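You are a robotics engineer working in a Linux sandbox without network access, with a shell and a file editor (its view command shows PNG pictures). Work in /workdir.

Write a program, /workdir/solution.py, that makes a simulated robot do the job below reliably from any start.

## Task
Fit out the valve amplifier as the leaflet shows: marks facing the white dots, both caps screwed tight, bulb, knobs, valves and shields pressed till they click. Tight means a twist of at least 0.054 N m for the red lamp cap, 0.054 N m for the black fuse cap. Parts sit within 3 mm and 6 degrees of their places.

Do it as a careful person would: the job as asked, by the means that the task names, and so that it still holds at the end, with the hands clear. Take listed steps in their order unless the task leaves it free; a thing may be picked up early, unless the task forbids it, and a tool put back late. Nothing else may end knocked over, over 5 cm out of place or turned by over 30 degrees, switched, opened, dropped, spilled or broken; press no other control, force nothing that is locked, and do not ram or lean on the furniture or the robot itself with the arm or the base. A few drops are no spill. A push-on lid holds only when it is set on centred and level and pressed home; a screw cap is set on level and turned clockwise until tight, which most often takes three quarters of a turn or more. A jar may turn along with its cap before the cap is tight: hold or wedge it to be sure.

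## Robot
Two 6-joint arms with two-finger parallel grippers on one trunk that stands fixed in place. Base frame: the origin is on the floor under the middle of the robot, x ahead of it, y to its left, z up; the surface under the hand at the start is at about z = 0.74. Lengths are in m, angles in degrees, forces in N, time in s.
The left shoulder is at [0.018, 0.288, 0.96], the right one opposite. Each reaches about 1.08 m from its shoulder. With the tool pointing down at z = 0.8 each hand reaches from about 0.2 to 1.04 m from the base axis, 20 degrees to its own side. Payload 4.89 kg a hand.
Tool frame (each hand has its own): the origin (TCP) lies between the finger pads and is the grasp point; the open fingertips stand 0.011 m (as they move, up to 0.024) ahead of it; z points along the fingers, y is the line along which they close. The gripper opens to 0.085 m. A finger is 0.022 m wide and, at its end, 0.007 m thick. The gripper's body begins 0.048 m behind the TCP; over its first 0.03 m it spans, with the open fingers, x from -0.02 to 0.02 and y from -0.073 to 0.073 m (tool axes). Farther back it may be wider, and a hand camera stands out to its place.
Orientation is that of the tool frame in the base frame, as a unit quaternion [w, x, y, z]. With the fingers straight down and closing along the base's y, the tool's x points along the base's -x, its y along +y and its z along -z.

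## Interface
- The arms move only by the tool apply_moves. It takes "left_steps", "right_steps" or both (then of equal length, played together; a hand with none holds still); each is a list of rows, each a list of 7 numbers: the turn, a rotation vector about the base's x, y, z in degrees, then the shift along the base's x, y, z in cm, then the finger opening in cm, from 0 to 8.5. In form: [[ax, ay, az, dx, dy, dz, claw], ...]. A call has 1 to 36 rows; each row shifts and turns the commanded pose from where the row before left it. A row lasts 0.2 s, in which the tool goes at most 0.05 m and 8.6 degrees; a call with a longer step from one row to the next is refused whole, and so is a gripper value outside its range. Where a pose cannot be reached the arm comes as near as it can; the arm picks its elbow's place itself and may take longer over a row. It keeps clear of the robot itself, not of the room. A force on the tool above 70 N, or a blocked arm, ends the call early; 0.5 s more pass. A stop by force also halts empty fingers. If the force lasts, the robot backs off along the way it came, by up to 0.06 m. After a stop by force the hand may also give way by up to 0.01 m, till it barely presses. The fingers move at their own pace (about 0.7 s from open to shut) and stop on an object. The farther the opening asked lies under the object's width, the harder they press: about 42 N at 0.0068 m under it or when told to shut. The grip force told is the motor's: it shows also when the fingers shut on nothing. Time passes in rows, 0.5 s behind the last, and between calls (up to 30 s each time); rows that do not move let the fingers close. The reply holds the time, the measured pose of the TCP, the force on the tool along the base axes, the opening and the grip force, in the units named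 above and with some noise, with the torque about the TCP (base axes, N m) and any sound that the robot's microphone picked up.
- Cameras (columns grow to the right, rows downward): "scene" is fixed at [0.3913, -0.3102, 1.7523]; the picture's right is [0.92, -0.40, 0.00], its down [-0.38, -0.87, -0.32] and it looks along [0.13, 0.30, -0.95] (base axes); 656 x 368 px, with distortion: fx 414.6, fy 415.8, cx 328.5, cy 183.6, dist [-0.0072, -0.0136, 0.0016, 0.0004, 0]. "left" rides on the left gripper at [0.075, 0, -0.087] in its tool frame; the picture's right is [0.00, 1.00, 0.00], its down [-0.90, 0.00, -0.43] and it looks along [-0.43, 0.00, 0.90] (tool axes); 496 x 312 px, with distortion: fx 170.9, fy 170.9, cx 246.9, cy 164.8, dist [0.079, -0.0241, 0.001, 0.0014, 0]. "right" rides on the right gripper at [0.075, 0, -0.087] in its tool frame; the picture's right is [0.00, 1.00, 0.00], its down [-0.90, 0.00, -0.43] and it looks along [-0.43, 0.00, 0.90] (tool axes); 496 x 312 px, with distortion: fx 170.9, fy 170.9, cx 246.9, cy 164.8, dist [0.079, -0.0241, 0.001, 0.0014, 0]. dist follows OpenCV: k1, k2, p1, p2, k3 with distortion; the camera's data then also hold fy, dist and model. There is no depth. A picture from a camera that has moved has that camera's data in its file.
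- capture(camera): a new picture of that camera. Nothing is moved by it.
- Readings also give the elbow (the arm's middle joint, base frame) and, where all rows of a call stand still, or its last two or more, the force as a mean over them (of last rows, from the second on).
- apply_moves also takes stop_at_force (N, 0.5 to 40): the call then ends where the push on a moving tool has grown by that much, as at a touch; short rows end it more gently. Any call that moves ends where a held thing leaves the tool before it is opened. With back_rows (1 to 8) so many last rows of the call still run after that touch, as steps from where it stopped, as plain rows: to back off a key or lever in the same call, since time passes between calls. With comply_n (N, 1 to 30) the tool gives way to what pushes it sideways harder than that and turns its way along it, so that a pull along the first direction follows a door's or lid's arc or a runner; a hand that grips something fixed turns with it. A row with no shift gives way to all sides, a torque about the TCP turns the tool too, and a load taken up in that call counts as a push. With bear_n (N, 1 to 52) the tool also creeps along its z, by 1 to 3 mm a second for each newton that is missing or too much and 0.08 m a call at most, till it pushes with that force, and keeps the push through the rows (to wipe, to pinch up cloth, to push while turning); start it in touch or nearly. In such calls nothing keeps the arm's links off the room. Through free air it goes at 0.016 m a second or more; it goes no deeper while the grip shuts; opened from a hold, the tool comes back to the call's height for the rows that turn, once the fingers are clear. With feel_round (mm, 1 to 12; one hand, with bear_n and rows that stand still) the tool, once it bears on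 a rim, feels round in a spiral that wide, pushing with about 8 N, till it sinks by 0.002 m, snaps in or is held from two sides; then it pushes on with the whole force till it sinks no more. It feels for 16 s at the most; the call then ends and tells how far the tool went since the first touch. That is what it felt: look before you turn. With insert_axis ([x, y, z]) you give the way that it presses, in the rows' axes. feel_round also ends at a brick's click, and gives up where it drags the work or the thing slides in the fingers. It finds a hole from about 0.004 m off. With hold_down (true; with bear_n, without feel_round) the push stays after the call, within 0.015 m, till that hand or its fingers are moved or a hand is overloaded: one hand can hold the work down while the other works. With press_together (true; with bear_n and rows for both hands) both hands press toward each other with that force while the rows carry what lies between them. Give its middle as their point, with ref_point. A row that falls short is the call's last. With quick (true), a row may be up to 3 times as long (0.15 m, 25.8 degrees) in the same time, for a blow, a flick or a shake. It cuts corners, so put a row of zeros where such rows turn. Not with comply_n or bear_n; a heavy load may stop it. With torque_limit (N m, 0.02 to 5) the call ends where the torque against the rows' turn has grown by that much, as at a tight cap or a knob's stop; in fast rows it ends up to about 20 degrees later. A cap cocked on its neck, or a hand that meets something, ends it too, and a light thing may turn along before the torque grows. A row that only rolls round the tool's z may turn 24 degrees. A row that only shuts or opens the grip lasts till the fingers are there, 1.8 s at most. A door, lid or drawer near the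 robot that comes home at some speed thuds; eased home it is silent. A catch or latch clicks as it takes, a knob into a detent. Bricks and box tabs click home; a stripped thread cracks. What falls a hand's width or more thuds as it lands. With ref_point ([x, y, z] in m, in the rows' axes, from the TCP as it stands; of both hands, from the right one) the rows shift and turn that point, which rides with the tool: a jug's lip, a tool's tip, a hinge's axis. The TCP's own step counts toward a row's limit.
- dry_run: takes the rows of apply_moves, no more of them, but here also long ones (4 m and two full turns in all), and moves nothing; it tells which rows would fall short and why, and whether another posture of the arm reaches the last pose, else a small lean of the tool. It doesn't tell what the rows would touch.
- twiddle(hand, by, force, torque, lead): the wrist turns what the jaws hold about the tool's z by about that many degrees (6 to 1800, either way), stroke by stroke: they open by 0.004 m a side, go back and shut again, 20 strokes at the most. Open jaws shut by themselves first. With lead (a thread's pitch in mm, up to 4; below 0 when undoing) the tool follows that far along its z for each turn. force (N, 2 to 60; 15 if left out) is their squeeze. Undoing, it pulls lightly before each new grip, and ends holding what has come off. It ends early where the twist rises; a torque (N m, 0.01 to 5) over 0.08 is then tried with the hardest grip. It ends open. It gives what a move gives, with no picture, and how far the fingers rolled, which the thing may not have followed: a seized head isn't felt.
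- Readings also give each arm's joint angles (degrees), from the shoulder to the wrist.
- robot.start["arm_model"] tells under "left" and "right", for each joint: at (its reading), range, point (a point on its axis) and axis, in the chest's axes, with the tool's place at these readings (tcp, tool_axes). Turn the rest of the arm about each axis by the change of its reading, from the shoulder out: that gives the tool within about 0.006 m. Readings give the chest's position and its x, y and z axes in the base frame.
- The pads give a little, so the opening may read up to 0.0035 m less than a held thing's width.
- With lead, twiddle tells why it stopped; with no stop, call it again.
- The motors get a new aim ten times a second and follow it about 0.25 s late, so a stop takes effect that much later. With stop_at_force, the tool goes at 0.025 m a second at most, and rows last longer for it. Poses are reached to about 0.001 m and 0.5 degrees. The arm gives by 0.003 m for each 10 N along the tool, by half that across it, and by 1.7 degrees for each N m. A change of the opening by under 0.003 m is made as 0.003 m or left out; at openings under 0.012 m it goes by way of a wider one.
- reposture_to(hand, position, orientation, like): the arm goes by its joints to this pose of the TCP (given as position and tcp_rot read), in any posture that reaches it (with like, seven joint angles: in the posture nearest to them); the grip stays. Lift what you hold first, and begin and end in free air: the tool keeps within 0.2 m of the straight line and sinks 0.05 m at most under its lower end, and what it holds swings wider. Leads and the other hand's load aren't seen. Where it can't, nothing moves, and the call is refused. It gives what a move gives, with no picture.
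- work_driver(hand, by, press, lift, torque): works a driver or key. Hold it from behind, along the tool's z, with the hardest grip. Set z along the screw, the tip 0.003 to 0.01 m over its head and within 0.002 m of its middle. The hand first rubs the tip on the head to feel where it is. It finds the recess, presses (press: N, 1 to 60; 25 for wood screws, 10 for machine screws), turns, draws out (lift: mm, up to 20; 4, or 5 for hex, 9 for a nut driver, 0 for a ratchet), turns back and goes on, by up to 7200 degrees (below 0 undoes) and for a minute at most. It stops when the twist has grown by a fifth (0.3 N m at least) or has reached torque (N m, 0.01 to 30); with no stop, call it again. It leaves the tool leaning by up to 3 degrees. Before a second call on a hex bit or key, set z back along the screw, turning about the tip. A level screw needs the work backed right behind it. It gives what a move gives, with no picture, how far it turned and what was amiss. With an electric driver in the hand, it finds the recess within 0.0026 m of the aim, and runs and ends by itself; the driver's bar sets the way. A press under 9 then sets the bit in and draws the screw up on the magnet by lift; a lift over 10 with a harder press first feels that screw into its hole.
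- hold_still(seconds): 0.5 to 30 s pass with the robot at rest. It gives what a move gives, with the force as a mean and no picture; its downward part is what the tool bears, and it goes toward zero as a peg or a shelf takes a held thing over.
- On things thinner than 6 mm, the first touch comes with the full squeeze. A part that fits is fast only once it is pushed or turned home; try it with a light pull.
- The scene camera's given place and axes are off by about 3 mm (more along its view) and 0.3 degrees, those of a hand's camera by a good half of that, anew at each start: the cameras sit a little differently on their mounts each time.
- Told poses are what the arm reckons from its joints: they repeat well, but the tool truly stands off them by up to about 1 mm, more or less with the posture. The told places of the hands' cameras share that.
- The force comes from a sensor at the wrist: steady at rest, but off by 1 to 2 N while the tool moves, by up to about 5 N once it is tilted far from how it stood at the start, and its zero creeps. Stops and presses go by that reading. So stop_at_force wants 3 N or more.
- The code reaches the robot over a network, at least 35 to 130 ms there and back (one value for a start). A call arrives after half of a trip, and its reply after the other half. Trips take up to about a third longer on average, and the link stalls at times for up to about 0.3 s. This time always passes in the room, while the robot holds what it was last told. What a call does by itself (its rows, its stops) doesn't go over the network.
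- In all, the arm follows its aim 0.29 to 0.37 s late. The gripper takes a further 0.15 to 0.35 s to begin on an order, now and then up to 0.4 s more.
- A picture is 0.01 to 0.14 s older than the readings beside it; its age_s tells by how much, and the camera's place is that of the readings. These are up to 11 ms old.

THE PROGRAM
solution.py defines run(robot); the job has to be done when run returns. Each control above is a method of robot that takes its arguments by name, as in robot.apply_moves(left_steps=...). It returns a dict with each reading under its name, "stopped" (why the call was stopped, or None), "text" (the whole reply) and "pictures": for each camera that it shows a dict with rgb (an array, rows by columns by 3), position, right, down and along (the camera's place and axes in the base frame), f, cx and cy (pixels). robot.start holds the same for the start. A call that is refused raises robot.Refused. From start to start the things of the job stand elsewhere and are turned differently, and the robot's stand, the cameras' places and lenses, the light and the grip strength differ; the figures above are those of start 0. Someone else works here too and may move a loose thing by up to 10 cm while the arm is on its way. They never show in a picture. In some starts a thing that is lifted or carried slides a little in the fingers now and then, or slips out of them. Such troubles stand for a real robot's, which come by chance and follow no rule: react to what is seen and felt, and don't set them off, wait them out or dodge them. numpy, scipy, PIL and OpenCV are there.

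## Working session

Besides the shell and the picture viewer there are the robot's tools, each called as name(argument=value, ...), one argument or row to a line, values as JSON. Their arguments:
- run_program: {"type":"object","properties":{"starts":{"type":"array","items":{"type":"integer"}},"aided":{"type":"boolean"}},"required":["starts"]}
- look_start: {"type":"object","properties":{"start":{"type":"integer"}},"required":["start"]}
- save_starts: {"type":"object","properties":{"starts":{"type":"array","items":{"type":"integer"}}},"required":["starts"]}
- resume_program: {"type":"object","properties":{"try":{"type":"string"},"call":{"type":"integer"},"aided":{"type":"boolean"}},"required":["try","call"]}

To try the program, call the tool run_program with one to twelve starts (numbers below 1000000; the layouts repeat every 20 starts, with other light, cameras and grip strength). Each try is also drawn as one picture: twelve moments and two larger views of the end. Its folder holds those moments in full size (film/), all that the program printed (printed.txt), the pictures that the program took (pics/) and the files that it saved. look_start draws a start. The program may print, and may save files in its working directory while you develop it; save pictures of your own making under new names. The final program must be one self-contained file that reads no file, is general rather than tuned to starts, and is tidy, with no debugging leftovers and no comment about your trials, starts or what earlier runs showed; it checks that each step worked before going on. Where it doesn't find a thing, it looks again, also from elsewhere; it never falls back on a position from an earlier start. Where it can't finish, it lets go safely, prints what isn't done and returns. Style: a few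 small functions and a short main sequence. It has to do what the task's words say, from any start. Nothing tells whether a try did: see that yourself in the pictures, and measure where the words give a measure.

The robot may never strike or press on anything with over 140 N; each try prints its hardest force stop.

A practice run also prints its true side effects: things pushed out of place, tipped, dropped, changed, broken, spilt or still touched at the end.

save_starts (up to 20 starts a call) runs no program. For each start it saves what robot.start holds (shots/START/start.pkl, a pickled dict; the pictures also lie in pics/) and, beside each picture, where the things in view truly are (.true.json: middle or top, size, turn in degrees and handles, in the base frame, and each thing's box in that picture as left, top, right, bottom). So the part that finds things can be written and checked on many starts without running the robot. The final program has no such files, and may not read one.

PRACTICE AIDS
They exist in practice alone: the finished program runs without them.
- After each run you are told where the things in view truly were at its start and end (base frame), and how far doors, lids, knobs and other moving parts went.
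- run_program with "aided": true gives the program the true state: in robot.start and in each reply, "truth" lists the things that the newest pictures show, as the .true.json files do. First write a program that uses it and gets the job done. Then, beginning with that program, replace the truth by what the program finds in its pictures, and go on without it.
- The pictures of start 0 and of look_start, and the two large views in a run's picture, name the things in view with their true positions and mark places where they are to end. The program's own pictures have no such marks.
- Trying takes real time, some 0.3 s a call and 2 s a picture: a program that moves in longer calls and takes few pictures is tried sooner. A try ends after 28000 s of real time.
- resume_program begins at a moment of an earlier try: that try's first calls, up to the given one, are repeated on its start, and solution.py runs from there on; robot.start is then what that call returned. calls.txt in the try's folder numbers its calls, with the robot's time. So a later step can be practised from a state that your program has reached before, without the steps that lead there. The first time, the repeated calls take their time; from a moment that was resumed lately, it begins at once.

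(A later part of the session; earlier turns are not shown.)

View /workdir/v/a.png

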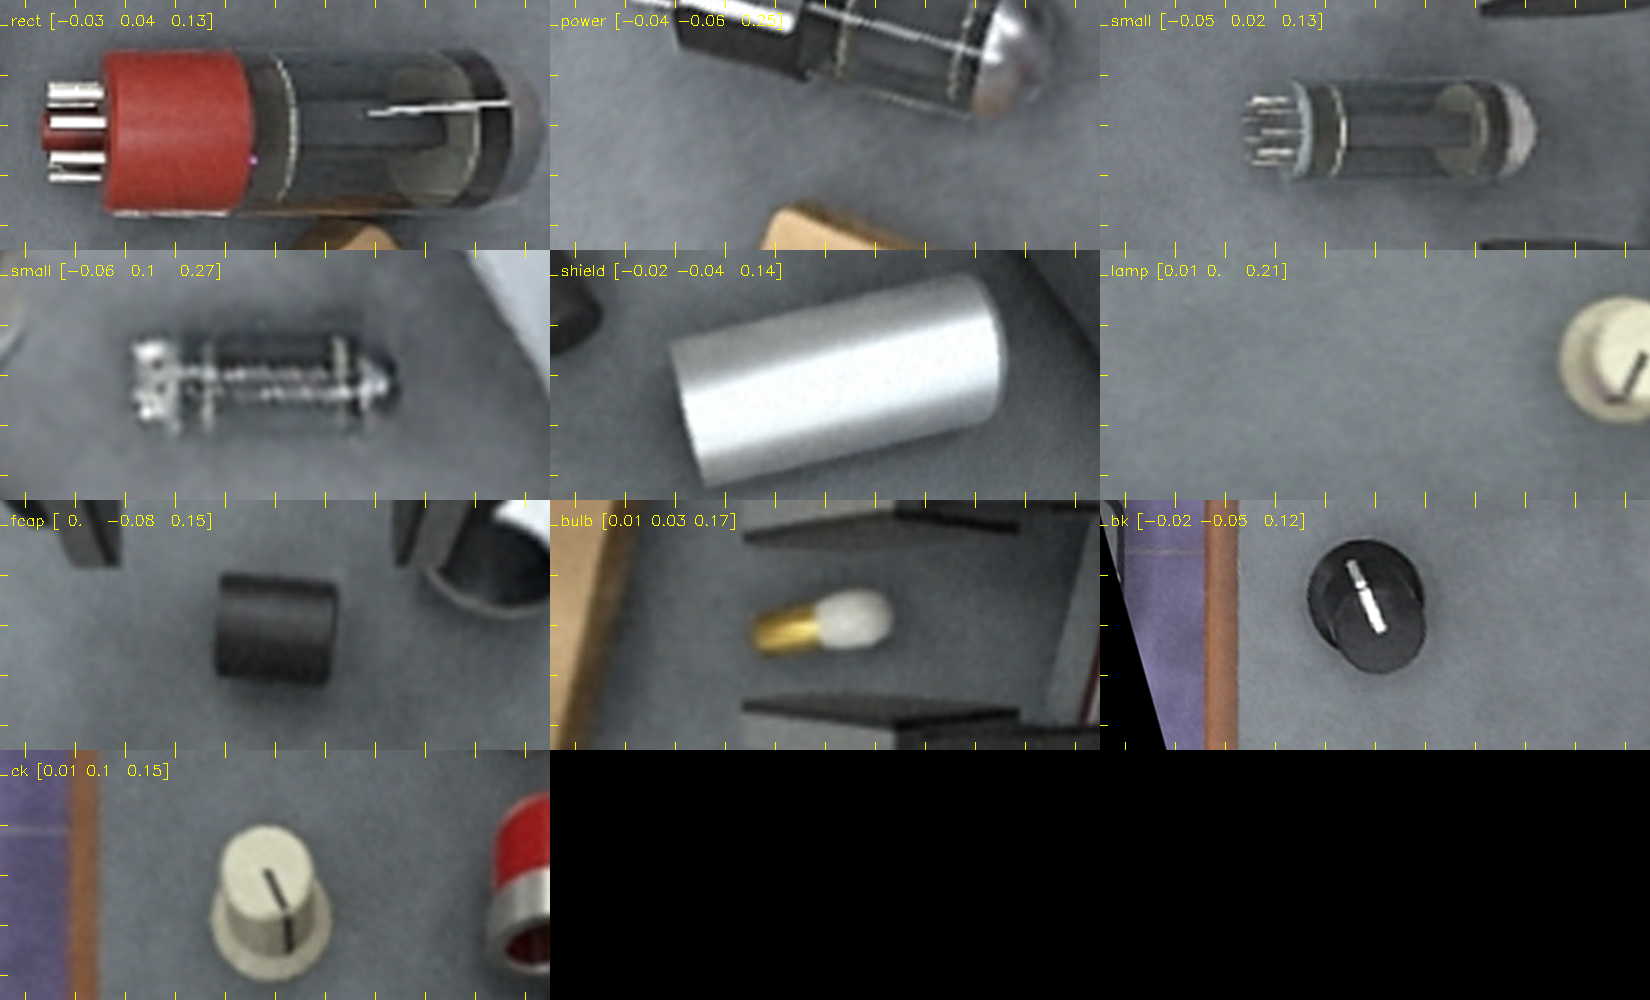

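```bash
cd /workdir && cat src/1_base.py && cat src/2_bench.py
```

```text
"""Fits out the valve amplifier as its leaflet shows.

Lengths are in metres and angles in degrees. Places on the amplifier are given as (u, v): u runs
from its row of sockets to the back, v to the left. A part's own lengths run from its foot, the
end that goes into or onto the amplifier, to its head.
"""
from dataclasses import dataclass, field, replace
from functools import lru_cache
from typing import NamedTuple

import cv2
import numpy as np
from scipy.optimize import least_squares
from scipy.spatial.transform import Rotation

TABLE = 0.74
DECK = TABLE + 0.0503
UP = np.array([0.0, 0.0, 1.0])
WIDE = 0.085
DOTS = [(-0.0373, 0.126 - 0.042 * i) for i in range(5)] + [(-0.0234, v) for v in (-0.02, -0.071, -0.124)]


class Trouble(Exception):
    """A step did not work."""


# ---------------------------------------------------------------- geometry

def wrap(angle):
    return (angle + 180) % 360 - 180


def level(angle):
    """The level unit vector of a heading."""
    angle = np.radians(angle)
    return np.stack([np.cos(angle), np.sin(angle), np.zeros_like(angle)], -1)


def heading(vector):
    return np.degrees(np.arctan2(vector[..., 1], vector[..., 0]))


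def grid(*axes):
    return np.stack(np.meshgrid(*axes, indexing="ij"), -1)


def tool_axes(yaw, tilt):
    """Zero yaw has the camera toward the robot; a positive tilt points the fingers to its side."""
    return Rotation.from_euler("ZY", np.stack([yaw, tilt], -1), degrees=True).as_matrix() * [-1, 1, -1]


class Pose(NamedTuple):
    at: np.ndarray
    yaw: float = 0.0
    tilt: float = 0.0

    @property
    def axes(self):
        return tool_axes(self.yaw, self.tilt)

    def raised(self, by):
        return self._replace(at=self.at + by * UP)


def fingertip(opening):
    """How far the fingertips stand ahead of the grasp point."""
    return np.sqrt(0.0575 ** 2 - (opening / 2 - 0.0057) ** 2) - 0.033


@lru_cache(maxsize=64)
def gripper_boxes(opening):
    """The gripper as boxes of surface points in the tool frame, the fingers' four first."""
    y, z = opening / 2, fingertip(opening)
    pairs = [(0.011, y, y + 0.008, z - 0.014, z), (0.011, y, y + 0.012, z - 0.04, z - 0.014),
             (0.014, y, y + 0.031, z - 0.06, z - 0.04), (0.02, y, max(y + 0.031, 0.06), -0.07, z - 0.06)]
    boxes = [(-x, x, side * a, side * b, c, d) for x, a, b, c, d in pairs for side in (1, -1)]
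    boxes += [(-0.02, 0.02, -0.073, 0.073, -0.1, -0.055), (-0.038, 0.038, -0.04, 0.04, -0.15, -0.085),
              (-0.055, -0.03, -0.03, 0.03, -0.126, -0.084), (0.03, 0.098, -0.025, 0.025, -0.13, -0.085)]
    result = []
    for i, box in enumerate(boxes):
        spans = zip(box[::2], box[1::2])
        points = grid(*[np.linspace(a, b, 2 + int(abs(b - a) / (0.005 if i < 6 else 0.01))) for a, b in spans])
        skin = np.ones(points.shape[:3], bool)
        skin[1:-1, 1:-1, 1:-1] = False
        result.append(points[skin])
    return result


# ---------------------------------------------------------------- pictures

class View:
    """A hand camera's picture. The mount is the correction of the camera's told place and axes."""

    def __init__(self, picture, pose, opening, mount):
        self.picture, self.pose, self.opening = picture, pose, opening
        self.rgb = np.asarray(picture["rgb"], np.float32)[..., :3]
        self.remount(mount)
        hidden = np.zeros(self.rgb.shape[:2], np.uint8)
        for box in gripper_boxes(round(opening, 3))[:9]:
            outline = cv2.convexHull(self.project(pose.at + box @ pose.axes.T).astype(np.int32))
            cv2.fillConvexPoly(hidden, outline, 1)
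        self.free = 1 - cv2.dilate(hidden, np.ones((3, 3), np.uint8)).astype(np.float32)

    def remount(self, mount):
        told = Rotation.from_matrix(np.array([self.picture[k] for k in ("right", "down", "along")]).T)
        self.at = self.picture["position"] + told.apply(mount[:3])
        self.axes = (told * Rotation.from_rotvec(mount[3:])).as_matrix()

    def project(self, points):
        lens = self.picture
        local = (points - self.at) @ self.axes
        x, y = np.moveaxis(local[..., :2] / np.maximum(local[..., 2:], 1e-3), -1, 0).clip(-3, 3)
        k1, k2, p1, p2 = lens["dist"][:4]
        r2 = np.minimum(x * x + y * y, 3.2)
        radial = 1 + k1 * r2 + k2 * r2 * r2
        return np.stack([lens["f"] * (x * radial + 2 * p1 * x * y + p2 * (r2 + 2 * x * x)) + lens["cx"],
                         lens["fy"] * (y * radial + 2 * p2 * x * y + p1 * (r2 + 2 * y * y)) + lens["cy"]], -1)

    def sample(self, points, *images):
        """What each image holds where a 2-D array of points shows."""
        pixels = self.project(points).astype(np.float32)
        return [cv2.remap(image, pixels, None, cv2.INTER_LINEAR) for image in images]


# ---------------------------------------------------------------- arms

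class Arm:
    def __init__(self, robot, side):
        self.robot, self.side, self.reply = robot, side, robot.start
        self.sign = 1 if side == "left" else -1
        self.base = np.array([0.06, 0.42 * self.sign, 0.96])
        self.home = Pose(np.array([0.35, 0.65 * self.sign, 1.05]))
        self.opening = WIDE
        self.mount = np.zeros(6)

    @property
    def axes(self):
        return Rotation.from_quat(np.roll(self.reply[self.side + "_tcp_rot"], -1)).as_matrix()

    @property
    def pose(self):
        axes = self.axes
        return Pose(np.array(self.reply[self.side + "_position"]), np.degrees(np.arctan2(-axes[0, 1], axes[1, 1])),
                    np.degrees(np.arctan2(axes[2, 0], -axes[2, 2])))

    @property
    def width(self):
        return self.reply[self.side + "_gripper_width"]

    def bearing(self, pose):
        """The heading of the plane in which the arm's links move."""
        wrist = pose.at - 0.2418 * pose.axes[..., 2] - self.base
        offset = np.arcsin(np.minimum(0.134 / np.hypot(wrist[..., 0], wrist[..., 1]), 1))
        return heading(wrist) + self.sign * np.degrees(offset)

    def links(self, poses):
        """Points along the middle of forearm and wrist for an array of poses, and which are in reach."""
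        axes, bearing = poses.axes, self.bearing(poses)
        ahead, left = level(bearing), level(bearing + 90)
        wrist = poses.at - 0.2418 * axes[..., 2]
        link = np.cross(axes[..., 2], left)
        link /= np.linalg.norm(link, axis=-1, keepdims=True)
        knee = wrist - 0.1 * link
        out, rise = ((knee - self.base) * ahead).sum(-1), knee[:, 2] - self.base[2]
        span = np.hypot(out, rise)
        slope = np.arctan2(rise, out) + np.arccos(np.clip((span ** 2 + 0.027) / (0.85 * span), -1, 1))
        elbow = self.base + 0.425 * (np.cos(slope)[:, None] * ahead + np.sin(slope)[:, None] * UP)
        chain = [elbow, knee + 0.127 * self.sign * left, knee, wrist, wrist + 0.07 * axes[..., 2]]
        points = [a + t * (b - a) for a, b in zip(chain, chain[1:]) for t in np.linspace(0, 1, 6)]
        in_reach = (0.25 < span) & (span < 0.8) & ((axes[..., 0] * link).sum(-1) < np.cos(np.radians(9)))
        return np.stack(points, 1), in_reach

    def between(self, start, end, step=0.04):
        """Poses a row apart on the straight way, turning the way that the wrist can."""
        first, last = (self.bearing(p) + wrap(p.yaw - self.bearing(p)) for p in (start, end))
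        turn = np.hypot(last - first, end.tilt - start.tilt)
        count = 1 + int(max(turn / 7.5, np.linalg.norm(end.at - start.at) / step))
        return Pose(*(np.linspace(a, b, count + 1) for a, b in zip(start._replace(yaw=first), end._replace(yaw=last))))

    def rows(self, rows, **options):
        """Plays rows of turn and shift. Tells whether they were stopped."""
        rows = [[*map(float, row[:3]), *(100 * float(x) for x in row[3:]), 100 * float(self.opening)] for row in rows]
        for i in range(0, len(rows), 36):
            self.reply = self.robot.apply_moves(**{self.side + "_steps": rows[i:i + 36]}, **options)
            if self.reply["stopped"]:
                return True
        return False

    def move(self, *poses, step=0.04, **options):
        rows, start, axes = [], self.pose, self.axes
        for end in poses:
            way = self.between(start, end, step)
            frames = Rotation.from_matrix([axes, *way.axes[1:]])
            turns = (frames[1:] * frames[:-1].inv()).as_rotvec(degrees=True)
            rows += [*np.hstack([turns, np.diff(way.at, axis=0)]), np.zeros(6)]
            start, axes = end, end.axes
        return self.rows(rows[:-1], **options)

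    def settle(self, pose):
        """Takes out what the joints fall short by."""
        for _ in range(3):
            if np.linalg.norm(self.pose.at - pose.at) > 0.0004:
                self.move(pose)

    def lower(self, depth, force=4):
        """Goes straight down till it touches. Tells whether it did."""
        return self.rows([[0, 0, 0, 0, 0, -0.001]] * max(1, round(depth / 0.001)), stop_at_force=force)

    def bear(self, force, **options):
        """Presses straight down. Tells whether something clicked."""
        self.rows(np.zeros((5, 6)), bear_n=force, insert_axis=[0, 0, -1], **options)
        return "snap" in self.reply["text"]

    def grip(self, opening):
        self.opening = float(np.clip(opening, 0, WIDE))
        self.rows(np.zeros((2, 6)))

    def look(self):
        picture = self.robot.capture(camera=self.side)["pictures"][self.side]
        return View(picture, self.pose, self.width, self.mount)


# ---------------------------------------------------------------- the bench

CELL = 0.002
ORIGIN = np.array([0.0, -0.9])
CELLS = (650, 900)


def cell(points):
    """Row and column of points in a map of the bench."""
    index = np.rint((points[..., :2] - ORIGIN) / CELL).astype(int)
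    return index[..., 0].clip(0, CELLS[0] - 1), index[..., 1].clip(0, CELLS[1] - 1)


def stamp(heights, outline, top):
    """Raises a map to a height within the convex hull of some points."""
    patch = np.zeros(CELLS, np.uint8)
    cv2.fillConvexPoly(patch, cv2.convexHull(np.stack(cell(outline)[::-1], -1).astype(np.int32)), 1)
    np.maximum(heights, patch * np.float32(top), out=heights)


def grown(heights, by):
    size = 2 * round(by / CELL) + 1
    return cv2.dilate(heights, cv2.getStructuringElement(cv2.MORPH_ELLIPSE, (size, size)))


class Amplifier(NamedTuple):
    x: float
    y: float
    yaw: float

    def point(self, u, v, z=DECK):
        u, v, z = (np.asarray(value)[..., None] for value in (u, v, z))
        return [self.x, self.y, 0] + u * level(self.yaw) + v * level(self.yaw + 90) + z * UP

    def box(self, u0, u1, v0, v1, z=DECK):
        return self.point([u0, u0, u1, u1], [v0, v1, v1, v0], z)


class Obstacles:
    """A height map, grown by the room that the gripper and the arm want round them."""

    def __init__(self, heights, margin=0.004):
        self.near = grown(heights, margin)
        coarse = cv2.dilate(heights, np.ones((5, 5), np.uint8))[::4, ::4]
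        self.far = np.kron(grown(coarse, 0.06 / 4), np.ones((4, 4), np.float32))

    def room(self, arm, poses, opening, load=()):
        """For each of an array of poses, how far the tool could sink; -inf where it is out of reach."""
        boxes = [*gripper_boxes(round(opening, 3)), *load]
        margins = np.concatenate([np.full(len(box), 0 if i < 4 else 0.005) for i, box in enumerate(boxes)])
        points = poses.at[:, None] + np.concatenate(boxes) @ poses.axes.transpose(0, 2, 1)
        links, in_reach = arm.links(poses)
        room = np.minimum((points[..., 2] - self.near[cell(points)] - margins).min(1),
                          (links[..., 2] - self.far[cell(links)] - 0.065).min(1))
        return np.where(in_reach, room, -np.inf)


def stacked(poses):
    return Pose(*map(np.array, zip(*poses)))


class Bench:
    """What is known of the things on the table, and the arms' ways among them."""

    def __init__(self, robot):
        self.arms = [Arm(robot, "left"), Arm(robot, "right")]
        self.amp = None
        self.parts = []
        self.clutter = np.full(CELLS, TABLE + 0.12, np.float32)

    def heights(self, without=None):
        heights = self.clutter.copy()
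        heights[:round(0.22 / CELL)] = 0.82
        if self.amp:
            stamp(heights, self.amp.box(-0.087, 0.106, -0.151, 0.151), DECK)
            stamp(heights, self.amp.box(0.035, 0.106, -0.14, 0.14), DECK + 0.075)
            for u in np.arange(0.2, 0.33, 0.01):
                stamp(heights, self.amp.box(u, 0.5, -0.9, 0.9), TABLE + (u - 0.19) * 2.4)
        return heights

    def travel(self, arm, goal, load=()):
        """Up, across as low as is safe, and down to a pose, with the other arm out of the way."""
        for other in self.arms:
            if other is not arm and goal is not arm.home and np.linalg.norm(other.pose.at - other.home.at) > 0.02:
                self.travel(other, other.home)
        obstacles, start = Obstacles(self.heights(), 0.01), arm.pose
        for via in ([], [start._replace(at=goal.at)], [goal._replace(at=start.at)]):
            corners = [start, *via, goal]
            way = Pose(*map(np.concatenate, zip(*(arm.between(a, b, 0.01) for a, b in zip(corners, corners[1:])))))
            top = (way.at[:, 2] - obstacles.room(arm, way, arm.opening, load)).max() + 0.01
            if np.isfinite(top):
                break
        else:
            top, corners = DECK + 0.2, [start, goal]
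        if arm.move(*(pose.raised(max(0, top - pose.at[2])) for pose in corners), goal):
            raise Trouble("the arm was stopped on its way")

    def look_from(self, eye, yaws, tilt=0, arms=None):
        """A picture with the camera at a point, by the first arm and yaw that can be there."""
        obstacles = Obstacles(self.heights(), 0.01)
        poses = [Pose(eye - tool_axes(yaw, tilt) @ [0.075, 0, -0.087], yaw, tilt) for yaw in yaws]
        for arm in arms or sorted(self.arms, key=lambda arm: np.linalg.norm(arm.base - eye)):
            for pose, room in zip(poses, obstacles.room(arm, stacked(poses), arm.opening)):
                if room > 0.005:
                    self.travel(arm, pose)
                    return arm.look()
        return None


# ---------------------------------------------------------------- finding the amplifier

def find_panel(view):
    """The amplifier's rough place by its red panel, and how well that matches."""
    best = (-1, None)
    pattern = np.pad(np.ones((19, 100), np.float32) / 1900, 7, constant_values=-1 / 1862)
    for yaw in range(-40, 41, 2):
        frame = Amplifier(0.6, 0, yaw)
        u, v = np.arange(-0.3, 0.3, 0.003), np.arange(-0.5, 0.5, 0.003)
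        rgb, = view.sample(frame.point(u[:, None], v), view.rgb)
        redness = np.clip(rgb @ np.float32([1, -2, 1]) / (rgb.sum(-1) + 30) / 0.15, 0, 1)
        _, score, _, (column, row) = cv2.minMaxLoc(cv2.matchTemplate(redness, pattern, cv2.TM_CCORR))
        if score > best[0]:
            best = (score, Amplifier(*frame.point(u[row + 16] + 0.0573, v[column + 56] + 0.0015)[:2], yaw))
    return best


def find_dots(view, amp, reach):
    """The white dots near where they are expected, as (number, pixel)."""
    step, near = 0.0004, 12
    offsets = np.arange(-round(reach / step) - 20, round(reach / step) + 21) * step
    patches, answers = [amp.point(u + offsets[:, None], v + offsets) for u, v in DOTS], []
    for patch in patches:
        rgb, free = view.sample(patch, view.rgb, view.free)
        white = cv2.GaussianBlur(rgb.min(-1), (0, 0), 2.5)
        spot = white - np.max([np.roll(white, way, (0, 1)) + np.roll(white, np.negative(way), (0, 1))
                               for way in ((0, 10), (7, 7), (10, 0), (7, -7))], 0) / 2
        answers.append(np.where(cv2.erode(free, np.ones((25, 25))) > 0.99, spot, 0))
    together = sum(answer.clip(0, 30) for answer in answers)[20:-20, 20:-20]
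    row, column = np.add(np.unravel_index(cv2.GaussianBlur(together, (0, 0), 2).argmax(), together.shape), 20)
    window = np.s_[row - near:row + near + 1, column - near:column + near + 1]
    found = []
    for number, (patch, answer) in enumerate(zip(patches, answers)):
        weight = (answer[window] - 0.6 * answer[window].max()).clip(0)
        if answer[window].max() > 8 and weight[1:-1, 1:-1].sum() > 0.97 * weight.sum():
            found.append((number, view.project(np.tensordot(weight, patch[window]) / weight.sum())))
    return found


def fit_dots(views, amp, reach, mount=None):
    """The amplifier's place from the dots in some views; given a mount, that is fitted too."""
    dots = [find_dots(view, amp, reach) for view in views]
    if sum(map(len, dots)) < 3 * len(views):
        raise Trouble("the white dots are not seen")

    def errors(x):
        places = Amplifier(*x[:3]).point(*np.transpose(DOTS))
        for view in views if mount is not None else []:
            view.remount(x[3:])
        gaps = [view.project(places[number]) - pixel for view, found in zip(views, dots) for number, pixel in found]
        return np.concatenate([*gaps, 50 * x[3:]])

    x = least_squares(errors, [*amp, *([] if mount is None else mount)], loss="cauchy", f_scale=0.3, x_scale="jac").x
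    return Amplifier(*x[:3]), x[3:]


def find_amplifier(bench):
    for x, y in ((0.5, 0.03), (0.5, 0.25), (0.5, -0.25), (0.62, 0.1), (0.62, -0.1)):
        view = bench.look_from(np.array([x, y, TABLE + 0.42]), [0])
        score, amp = find_panel(view) if view else (0, None)
        if score > 0.2:
            bench.amp = amp
            return
    raise Trouble("the amplifier is not found")


def calibrate(bench, arm):
    """Finds how an arm's camera sits on it, and where that arm has the amplifier."""
    amp = bench.amp
    spots = [(-0.08, 0, 0.22, 0), (-0.06, 0.07, 0.2, 0), (-0.06, -0.07, 0.2, 0),
             (-0.03, -0.09, 0.21, 85), (-0.03, 0.09, 0.21, -85)]
    views = [bench.look_from(amp.point(u, v, DECK + z), [amp.yaw + yaw], arms=[arm]) for u, v, z, yaw in spots]
    views = [view for view in views if view]
    amp, _ = fit_dots(views[:1], amp, 0.012)
    for _ in range(3):
        amp, arm.mount = fit_dots(views, amp, 0.006, arm.mount)
    bench.amp = arm.amp = amp


def survey(bench):
    """Pictures of the whole table top."""
    amp, views = bench.amp, []
    for v in (0.3, 0.1, -0.1, -0.3):
        for u, yaws in ((-0.19, [0]), (-0.03, [0]), (0.14, [0, *(-np.sign(v) * np.array([60, 100, 140]))])):
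            views.append(bench.look_from(amp.point(u, v, TABLE + 0.26), amp.yaw + np.array(yaws)))
    return [view for view in views if view]
```

```bash
cd /workdir && ls && cat mk.sh dev.py sv.py off.py t7.py solution.py lab2.py mont.py lg.sh
```

```text
__pycache__
ba0.py
cams0.pkl
data
dev.py
geo.py
he0_left.npy
lab.py
lab2.py
lg.sh
mk.sh
mont.py
off.py
pics
runs
shots
sol.py
solution.py
src
start0
sv.py
t1.py
t2.py
t3.py
t4.py
t5.py
t6.py
t7.py
t8.py
up.py
v
#!/bin/bash
cat /workdir/src/[0-9]*.py > /workdir/sol.py
import re,sys,pickle,numpy as np,time
np.set_printoptions(precision=4,suppress=True,linewidth=170)
LOG=None
def log(*a):
    print(*a,file=LOG or sys.stdout)
def extra(t): 
    t=' | '.join(l for l in t.split('\n') if not re.match(r'(time|left_|right_|chest|left joints|right joints)',l))
    t=re.sub(r'; the commanded pose [^|]*','',t)
    return t.replace('the force on the tool changed by as much as was asked','FSTOP').replace('it sank and bears again, or is held from two sides','SANK')
class Spy:
    def __init__(s,r):
        global LOG
        LOG=open('log.txt','w',buffering=1)
        s.r=r; s.start=r.start; s.Refused=r.Refused; s.truth=r.start.get('truth'); s.n=0
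    def __getattr__(s,name):
        def f(**k):
            x=getattr(s.r,name)(**k); s.n+=1
            if 'truth' in x: s.truth=x['truth']
            if name=='capture': log(f'  #{s.n} pic',k['camera']); return x
            if name=='dry_run': log('  dry',x['text']); return x
            h=k.get('hand') or ('left' if 'left_steps' in k else 'right')
            o={a:b for a,b in k.items() if not a.endswith('steps') and a not in('hand','insert_axis')}
            log(f'  #{s.n}',h[0].upper(),len(k.get(h+'_steps',[])),o or '','t',x['time'],x[h+'_position'],'F',x[h+'_wrist_force'],'w',x[h+'_gripper_width'],x[h+'_grip_force'],extra(x['text']))
            return x
        return f
import pickle,sys,glob,numpy as np,cv2
from sol import *
def load(f):
    d=pickle.load(open(f,'rb')); vs=[]
    for pic,pose,op,at,axes in d['views']:
        v=View(pic,Pose(*pose),op,np.zeros(6)); v.at,v.axes=at,axes; vs.append(v)
    return Amplifier(*d['amp']),vs,d['truth']
def save(f,rgb): cv2.imwrite(f,np.ascontiguousarray(np.clip(rgb,0,255)[...,::-1]).astype(np.uint8))
def mosaic(amp,vs,z=.75,res=.001):
    u=np.arange(.3,-.3,-res); v=np.arange(.55,-.55,-res); P=amp.point(u[:,None],v,z)
    out=np.zeros(P.shape,np.float32); best=np.full(P.shape[:2],9.)
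    for w in vs:
        rgb,free=w.sample(P,w.rgb,w.free); d=np.linalg.norm((P-w.at)[...,:2],axis=-1)+(free<.99)*9
        m=d<best; out[m]=rgb[m]; best[m]=d[m]
    return out
if __name__=='__main__':
    amp,vs,T=load(sys.argv[1]); save('v/a.png',mosaic(amp,vs,res=.0008))
    ims=[(w.rgb*(1+(1-w.free[...,None])*np.array([1.5,0,0])))[::-1,::-1] for w in vs]
    while len(ims)%3: ims.append(ims[0]*0)
    save('v/b.png',np.vstack([np.hstack(ims[i:i+3]) for i in range(0,len(ims),3)]))
import json,glob,cv2,numpy as np
from sol import *
np.set_printoptions(precision=4,suppress=True,linewidth=170)
def loadv(f,opening=.085,mount=np.zeros(6)):
    f=f.replace('.png','').replace('.json','')
    d=json.load(open(f+'.json')); d['rgb']=cv2.imread(f+'.png')[...,::-1].copy(); d['position']=np.array(d['position'])
    C=np.array([d['right'],d['down'],d['along']]).T
    M=np.array([[0,1,0],[-.9026,0,-.4305],[-.4305,0,.9026]]).T
    R=C@M.T; at=d['position']-R@[.075,0,-.087]
    return View(d,Pose(at,np.degrees(np.arctan2(-R[0,1],R[1,1])),np.degrees(np.arctan2(R[2,0],-R[2,2]))),opening,mount)
def save(f,rgb): cv2.imwrite(f,np.ascontiguousarray(np.clip(rgb,0,255)[...,::-1]).astype(np.uint8))
from sv import *
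ims=[]
for s in sys.argv[1:]:
    amp,vs,T=load(f'data/{s}.pkl'); m=mosaic(amp,vs,res=.00125)[10:-20,50:-50].copy(); cv2.putText(m,s,(5,25),0,1,(255,255,0),2); ims.append(m)
save('v/a.png',np.vstack([np.hstack(ims[i:i+2]) for i in range(0,len(ims),2)]))
import sys; sys.path.insert(0,'/workdir')
import dev, pickle
from dev import log
from sol import *
def run(robot):
    robot=dev.Spy(robot)
    b=Bench(robot)
    find_amplifier(b); log('amp',b.amp)
    for arm in b.arms:
        calibrate(b,arm); log('cal',arm.amp,arm.mount[:3]*1e3,np.degrees(arm.mount[3:]))
    T={}
    look=Arm.look
    def lk(s):
        v=look(s)
        for t in robot.truth or []: T[(t['name'],*t['centre'])]=t
        return v
    Arm.look=lk
    views=survey(b)
    pickle.dump(dict(amp=tuple(b.amp),views=[(v.picture,tuple(v.pose),v.opening,v.at,v.axes) for v in views],truth=list(T.values())),open('survey.pkl','wb'))
    Arm.look=look
    knobs=[t for t in T.values() if 'knob' in t['name'] and t['centre'][0]<b.amp.x-.11]
    for t in knobs[:3]:
        c=np.array(t['centre']); arm=b.arms[int(c[1]<0)]
        def rel(tag):
            arm.look()
            k=[q for q in robot.truth if q['name']==t['name']]
            k=min(k,key=lambda q:np.linalg.norm(q['centre']-arm.pose.at+[0,0,.018])) if k else None
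            log('REL',tag,k and ((k['centre']-arm.pose.at)*1e3).round(1),k and (k['yaw'],k['tilt']),arm.width)
            return k
        arm.opening=.032
        b.travel(arm,Pose(c+[0,0,.07])); k=rel('over')
        if k is None or np.linalg.norm(k['centre']-c)>.002: log('MOVED',k and k['centre']-c); continue
        arm.move(Pose(c+[0,0,.02]),stop_at_force=6,step=.005); arm.grip(.011); rel('grip')
        arm.move(Pose(c+[0,0,.07])); rel('lift')
        arm.move(Pose(c+[0,0,.11]),Pose(c+[.03,-.2*np.sign(c[1]),.11])); rel('carry')
        arm.move(Pose(c+[0,0,.11]),Pose(c+[0,0,.03])); rel('back')
        arm.lower(.015); arm.grip(.032); arm.move(arm.pose.raised(.06))
import numpy as np, re, sys
from scipy.spatial.transform import Rotation as Rot
from geo import *
np.set_printoptions(precision=4,suppress=True,linewidth=160)
DOWN=np.diag([-1.,1,-1]); UP=np.array([0,0,1.])
def tolog(): sys.stdout=open('log.txt','w',buffering=1)
def wrap(a): return (a+180)%360-180
def orient(yaw,tilt=0): return Rot.from_euler('ZY',[yaw,tilt],degrees=True).as_matrix()@DOWN
def tip(w): return 0.011+np.sqrt(.0575**2-(w/2-.0057)**2)-.044
def dirv(a): a=np.radians(a); return np.array([np.cos(a),np.sin(a),0])
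def extra(t): return ' | '.join(l for l in t.split('\n') if not re.match(r'(time|left_|right_|chest|left joints|right joints)',l))
CH=lambda u,v,z: np.array([0.647+u,0.0102+v,z])
class Arm:
    def __init__(s,r,h):
        s.r=r; s.h=h; s.last=r.start; s.w=min(s.last[h+'_gripper_width'],.085); s.sg=1 if h=='left' else -1
    @property
    def p(s): return np.array(s.last[s.h+'_position'])
    @property
    def R(s): return Rot.from_quat(s.last[s.h+'_tcp_rot'],scalar_first=True).as_matrix()
    def angles(s):
        R=s.R; return np.degrees(np.arctan2(-R[0,1],R[1,1])),np.degrees(np.arctan2(R[2,0],-R[2,2]))
    def az(s,p,yaw,tilt):
        W=p-.2418*orient(yaw,tilt)[:,2]-[.06,.42*s.sg,0]
        return np.degrees(np.arctan2(W[1],W[0])+s.sg*np.arcsin(.134/np.hypot(*W[:2])))
    def show(s,tag):
        L=s.last;h=s.h
        print(tag,'t',L['time'],L[h+'_position'],np.round(s.angles(),1),'F',L[h+'_wrist_force'],'T',L[h+'_wrist_torque'],'w',L[h+'_gripper_width'],L[h+'_grip_force'],extra(L['text']) or None,'')
    def rows(s,rows,tag='rows',**k):
        for i in range(0,len(rows),36):
            s.last=s.r.apply_moves(**{s.h+'_steps':[list(map(float,r)) for r in rows[i:i+36]]},**k)
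        s.show(tag)
    def go(s,p,yaw=None,tilt=None,w=None,step=.04,tag='move',**k):
        p=np.array(p,float); y0,t0=s.angles(); p0,R0=s.p,s.R
        yaw=y0 if yaw is None else yaw; tilt=t0 if tilt is None else tilt
        if w is not None: s.w=w
        a0,a1=s.az(p0,y0,t0),s.az(p,yaw,tilt)
        y0=a0+wrap(y0-a0); yaw=a1+wrap(yaw-a1)
        n=int(max(1,np.ceil(np.hypot(yaw-y0,tilt-t0)/7.5),np.ceil(np.linalg.norm(p-p0)/step)))
        rows=[]
        for t in np.arange(1,n+1)/n:
            R=orient(y0+t*(yaw-y0),t0+t*(tilt-t0))
            rows.append([*Rot.from_matrix(R@R0.T).as_rotvec(degrees=True),*(p-p0)*100/n,s.w*100]); R0=R
        s.rows(rows,tag,**k)
    def fine(s,p,yaw,tilt,**k):
        for i in range(4):
            s.go(p,yaw,tilt,**k)
            if np.linalg.norm(s.p-p)<.0003: break
    def by(s,d,**k): s.go(s.p+np.array(d),**k)
    def down(s,d,f,step=.001,tag='down'): s.rows([[0,0,0,0,0,-step*100,s.w*100]]*int(round(d/step)),tag,stop_at_force=f)
    def bear(s,f,n=5,**k): s.rows([[0]*6+[s.w*100]]*n,'bear%d'%f,bear_n=f,**k)
    def grip(s,w): s.w=w; s.rows([[0]*6+[w*100]]*2,'grip')
    def cap(s): x=s.r.capture(camera=s.h); s.truth=x.get('truth'); return Cam(x['pictures'][s.h])
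    def tr(s,name,near=None):
        s.cap()
        for t in s.truth or []:
            if name in t['name'] and (near is None or np.linalg.norm(np.array(t['centre'][:2])-near[:2])<.03): print('  TRUTH',t['name'],t['centre'],t['size'],t['yaw'],t['tilt'],t['foot_top_z'])
def pick(A,base,a,rad,sg,th,pitch=0,wo=.012):
    ax=dirv(a); R=orient(a,th); c=np.array(base)+ax*sg; c[2]=0.7410
    p=c-R@np.array([-0.011 if th>0 else 0,0,tip(2*rad)])
    A.go([*A.p[:2],max(.93,A.p[2])]); A.go([*p[:2],.93],a,th,w=2*rad+wo)
    A.fine(p+[0,0,0.03],a,th); A.cap()
    A.go(p+[0,0,0.004],a,th,step=0.005,stop_at_force=8)
    A.grip(max(0,2*rad+.004)); A.down(.008,4,tag='table'); A.by([0,0,0.0015])
    A.grip(max(0,2*rad-.007))
    b=A.R.T@(np.array(base)-A.p); b[1]=0
    a=A.R.T@(ax*np.cos(np.radians(pitch))+UP*np.sin(np.radians(pitch)))
    A.by([0,0,.12]); A.cap()
    return b,np.degrees(np.arctan2(a[0],-a[2]))
def over(A,held,P,yaw,dz=.003):
    b,t=held; p=np.array(P)-orient(yaw,t)@b
    A.go([*A.p[:2],.93]); A.go([*p[:2],.93],yaw,t); A.go(p+[0,0,dz+.01],yaw,t); A.fine(p+[0,0,dz],yaw,t); print('rim at tcp z',p[2]); return p
def press(A,P,z,fs=(10,15,20,25,30),yaw=0):
    A.go([*A.p[:2],.93]); A.go([*P[:2],.93],yaw,0,w=0)
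    A.fine([*P[:2],z+0.008+0.0243],yaw,0)
    A.down(.03,4,tag='touch')
    for f in fs:
        A.bear(f)
        if 'snap' in A.last['text']: break
    A.by([0,0,0.06])
import sys,cv2,numpy as np
# mont.py out scale cols rot180 files...
out,s,cols,rot=sys.argv[1],float(sys.argv[2]),int(sys.argv[3]),int(sys.argv[4])
ims=[]
for f in sys.argv[5:]:
    im=cv2.imread(f)
    if rot: im=im[::-1,::-1]
    im=cv2.resize(im,None,fx=s,fy=s,interpolation=cv2.INTER_CUBIC)
    cv2.putText(im,f.split('/')[-1],(4,14),0,0.5,(0,255,255),1)
    ims.append(im)
H=max(i.shape[0] for i in ims);W=max(i.shape[1] for i in ims)
ims=[cv2.copyMakeBorder(i,0,H-i.shape[0],0,W-i.shape[1],0) for i in ims]
while len(ims)%cols: ims.append(ims[0]*0)
cv2.imwrite(out,np.vstack([np.hstack(ims[j:j+cols]) for j in range(0,len(ims),cols)]))
#!/bin/bash
grep -v -E "^move.* None *$" $1/log.txt | sed -e 's/; the commanded pose now lies on the row.s line, as far along as the tool got//g; s/the force on the tool changed by as much as was asked/FSTOP/g' | cut -c1-${2:-260}
```

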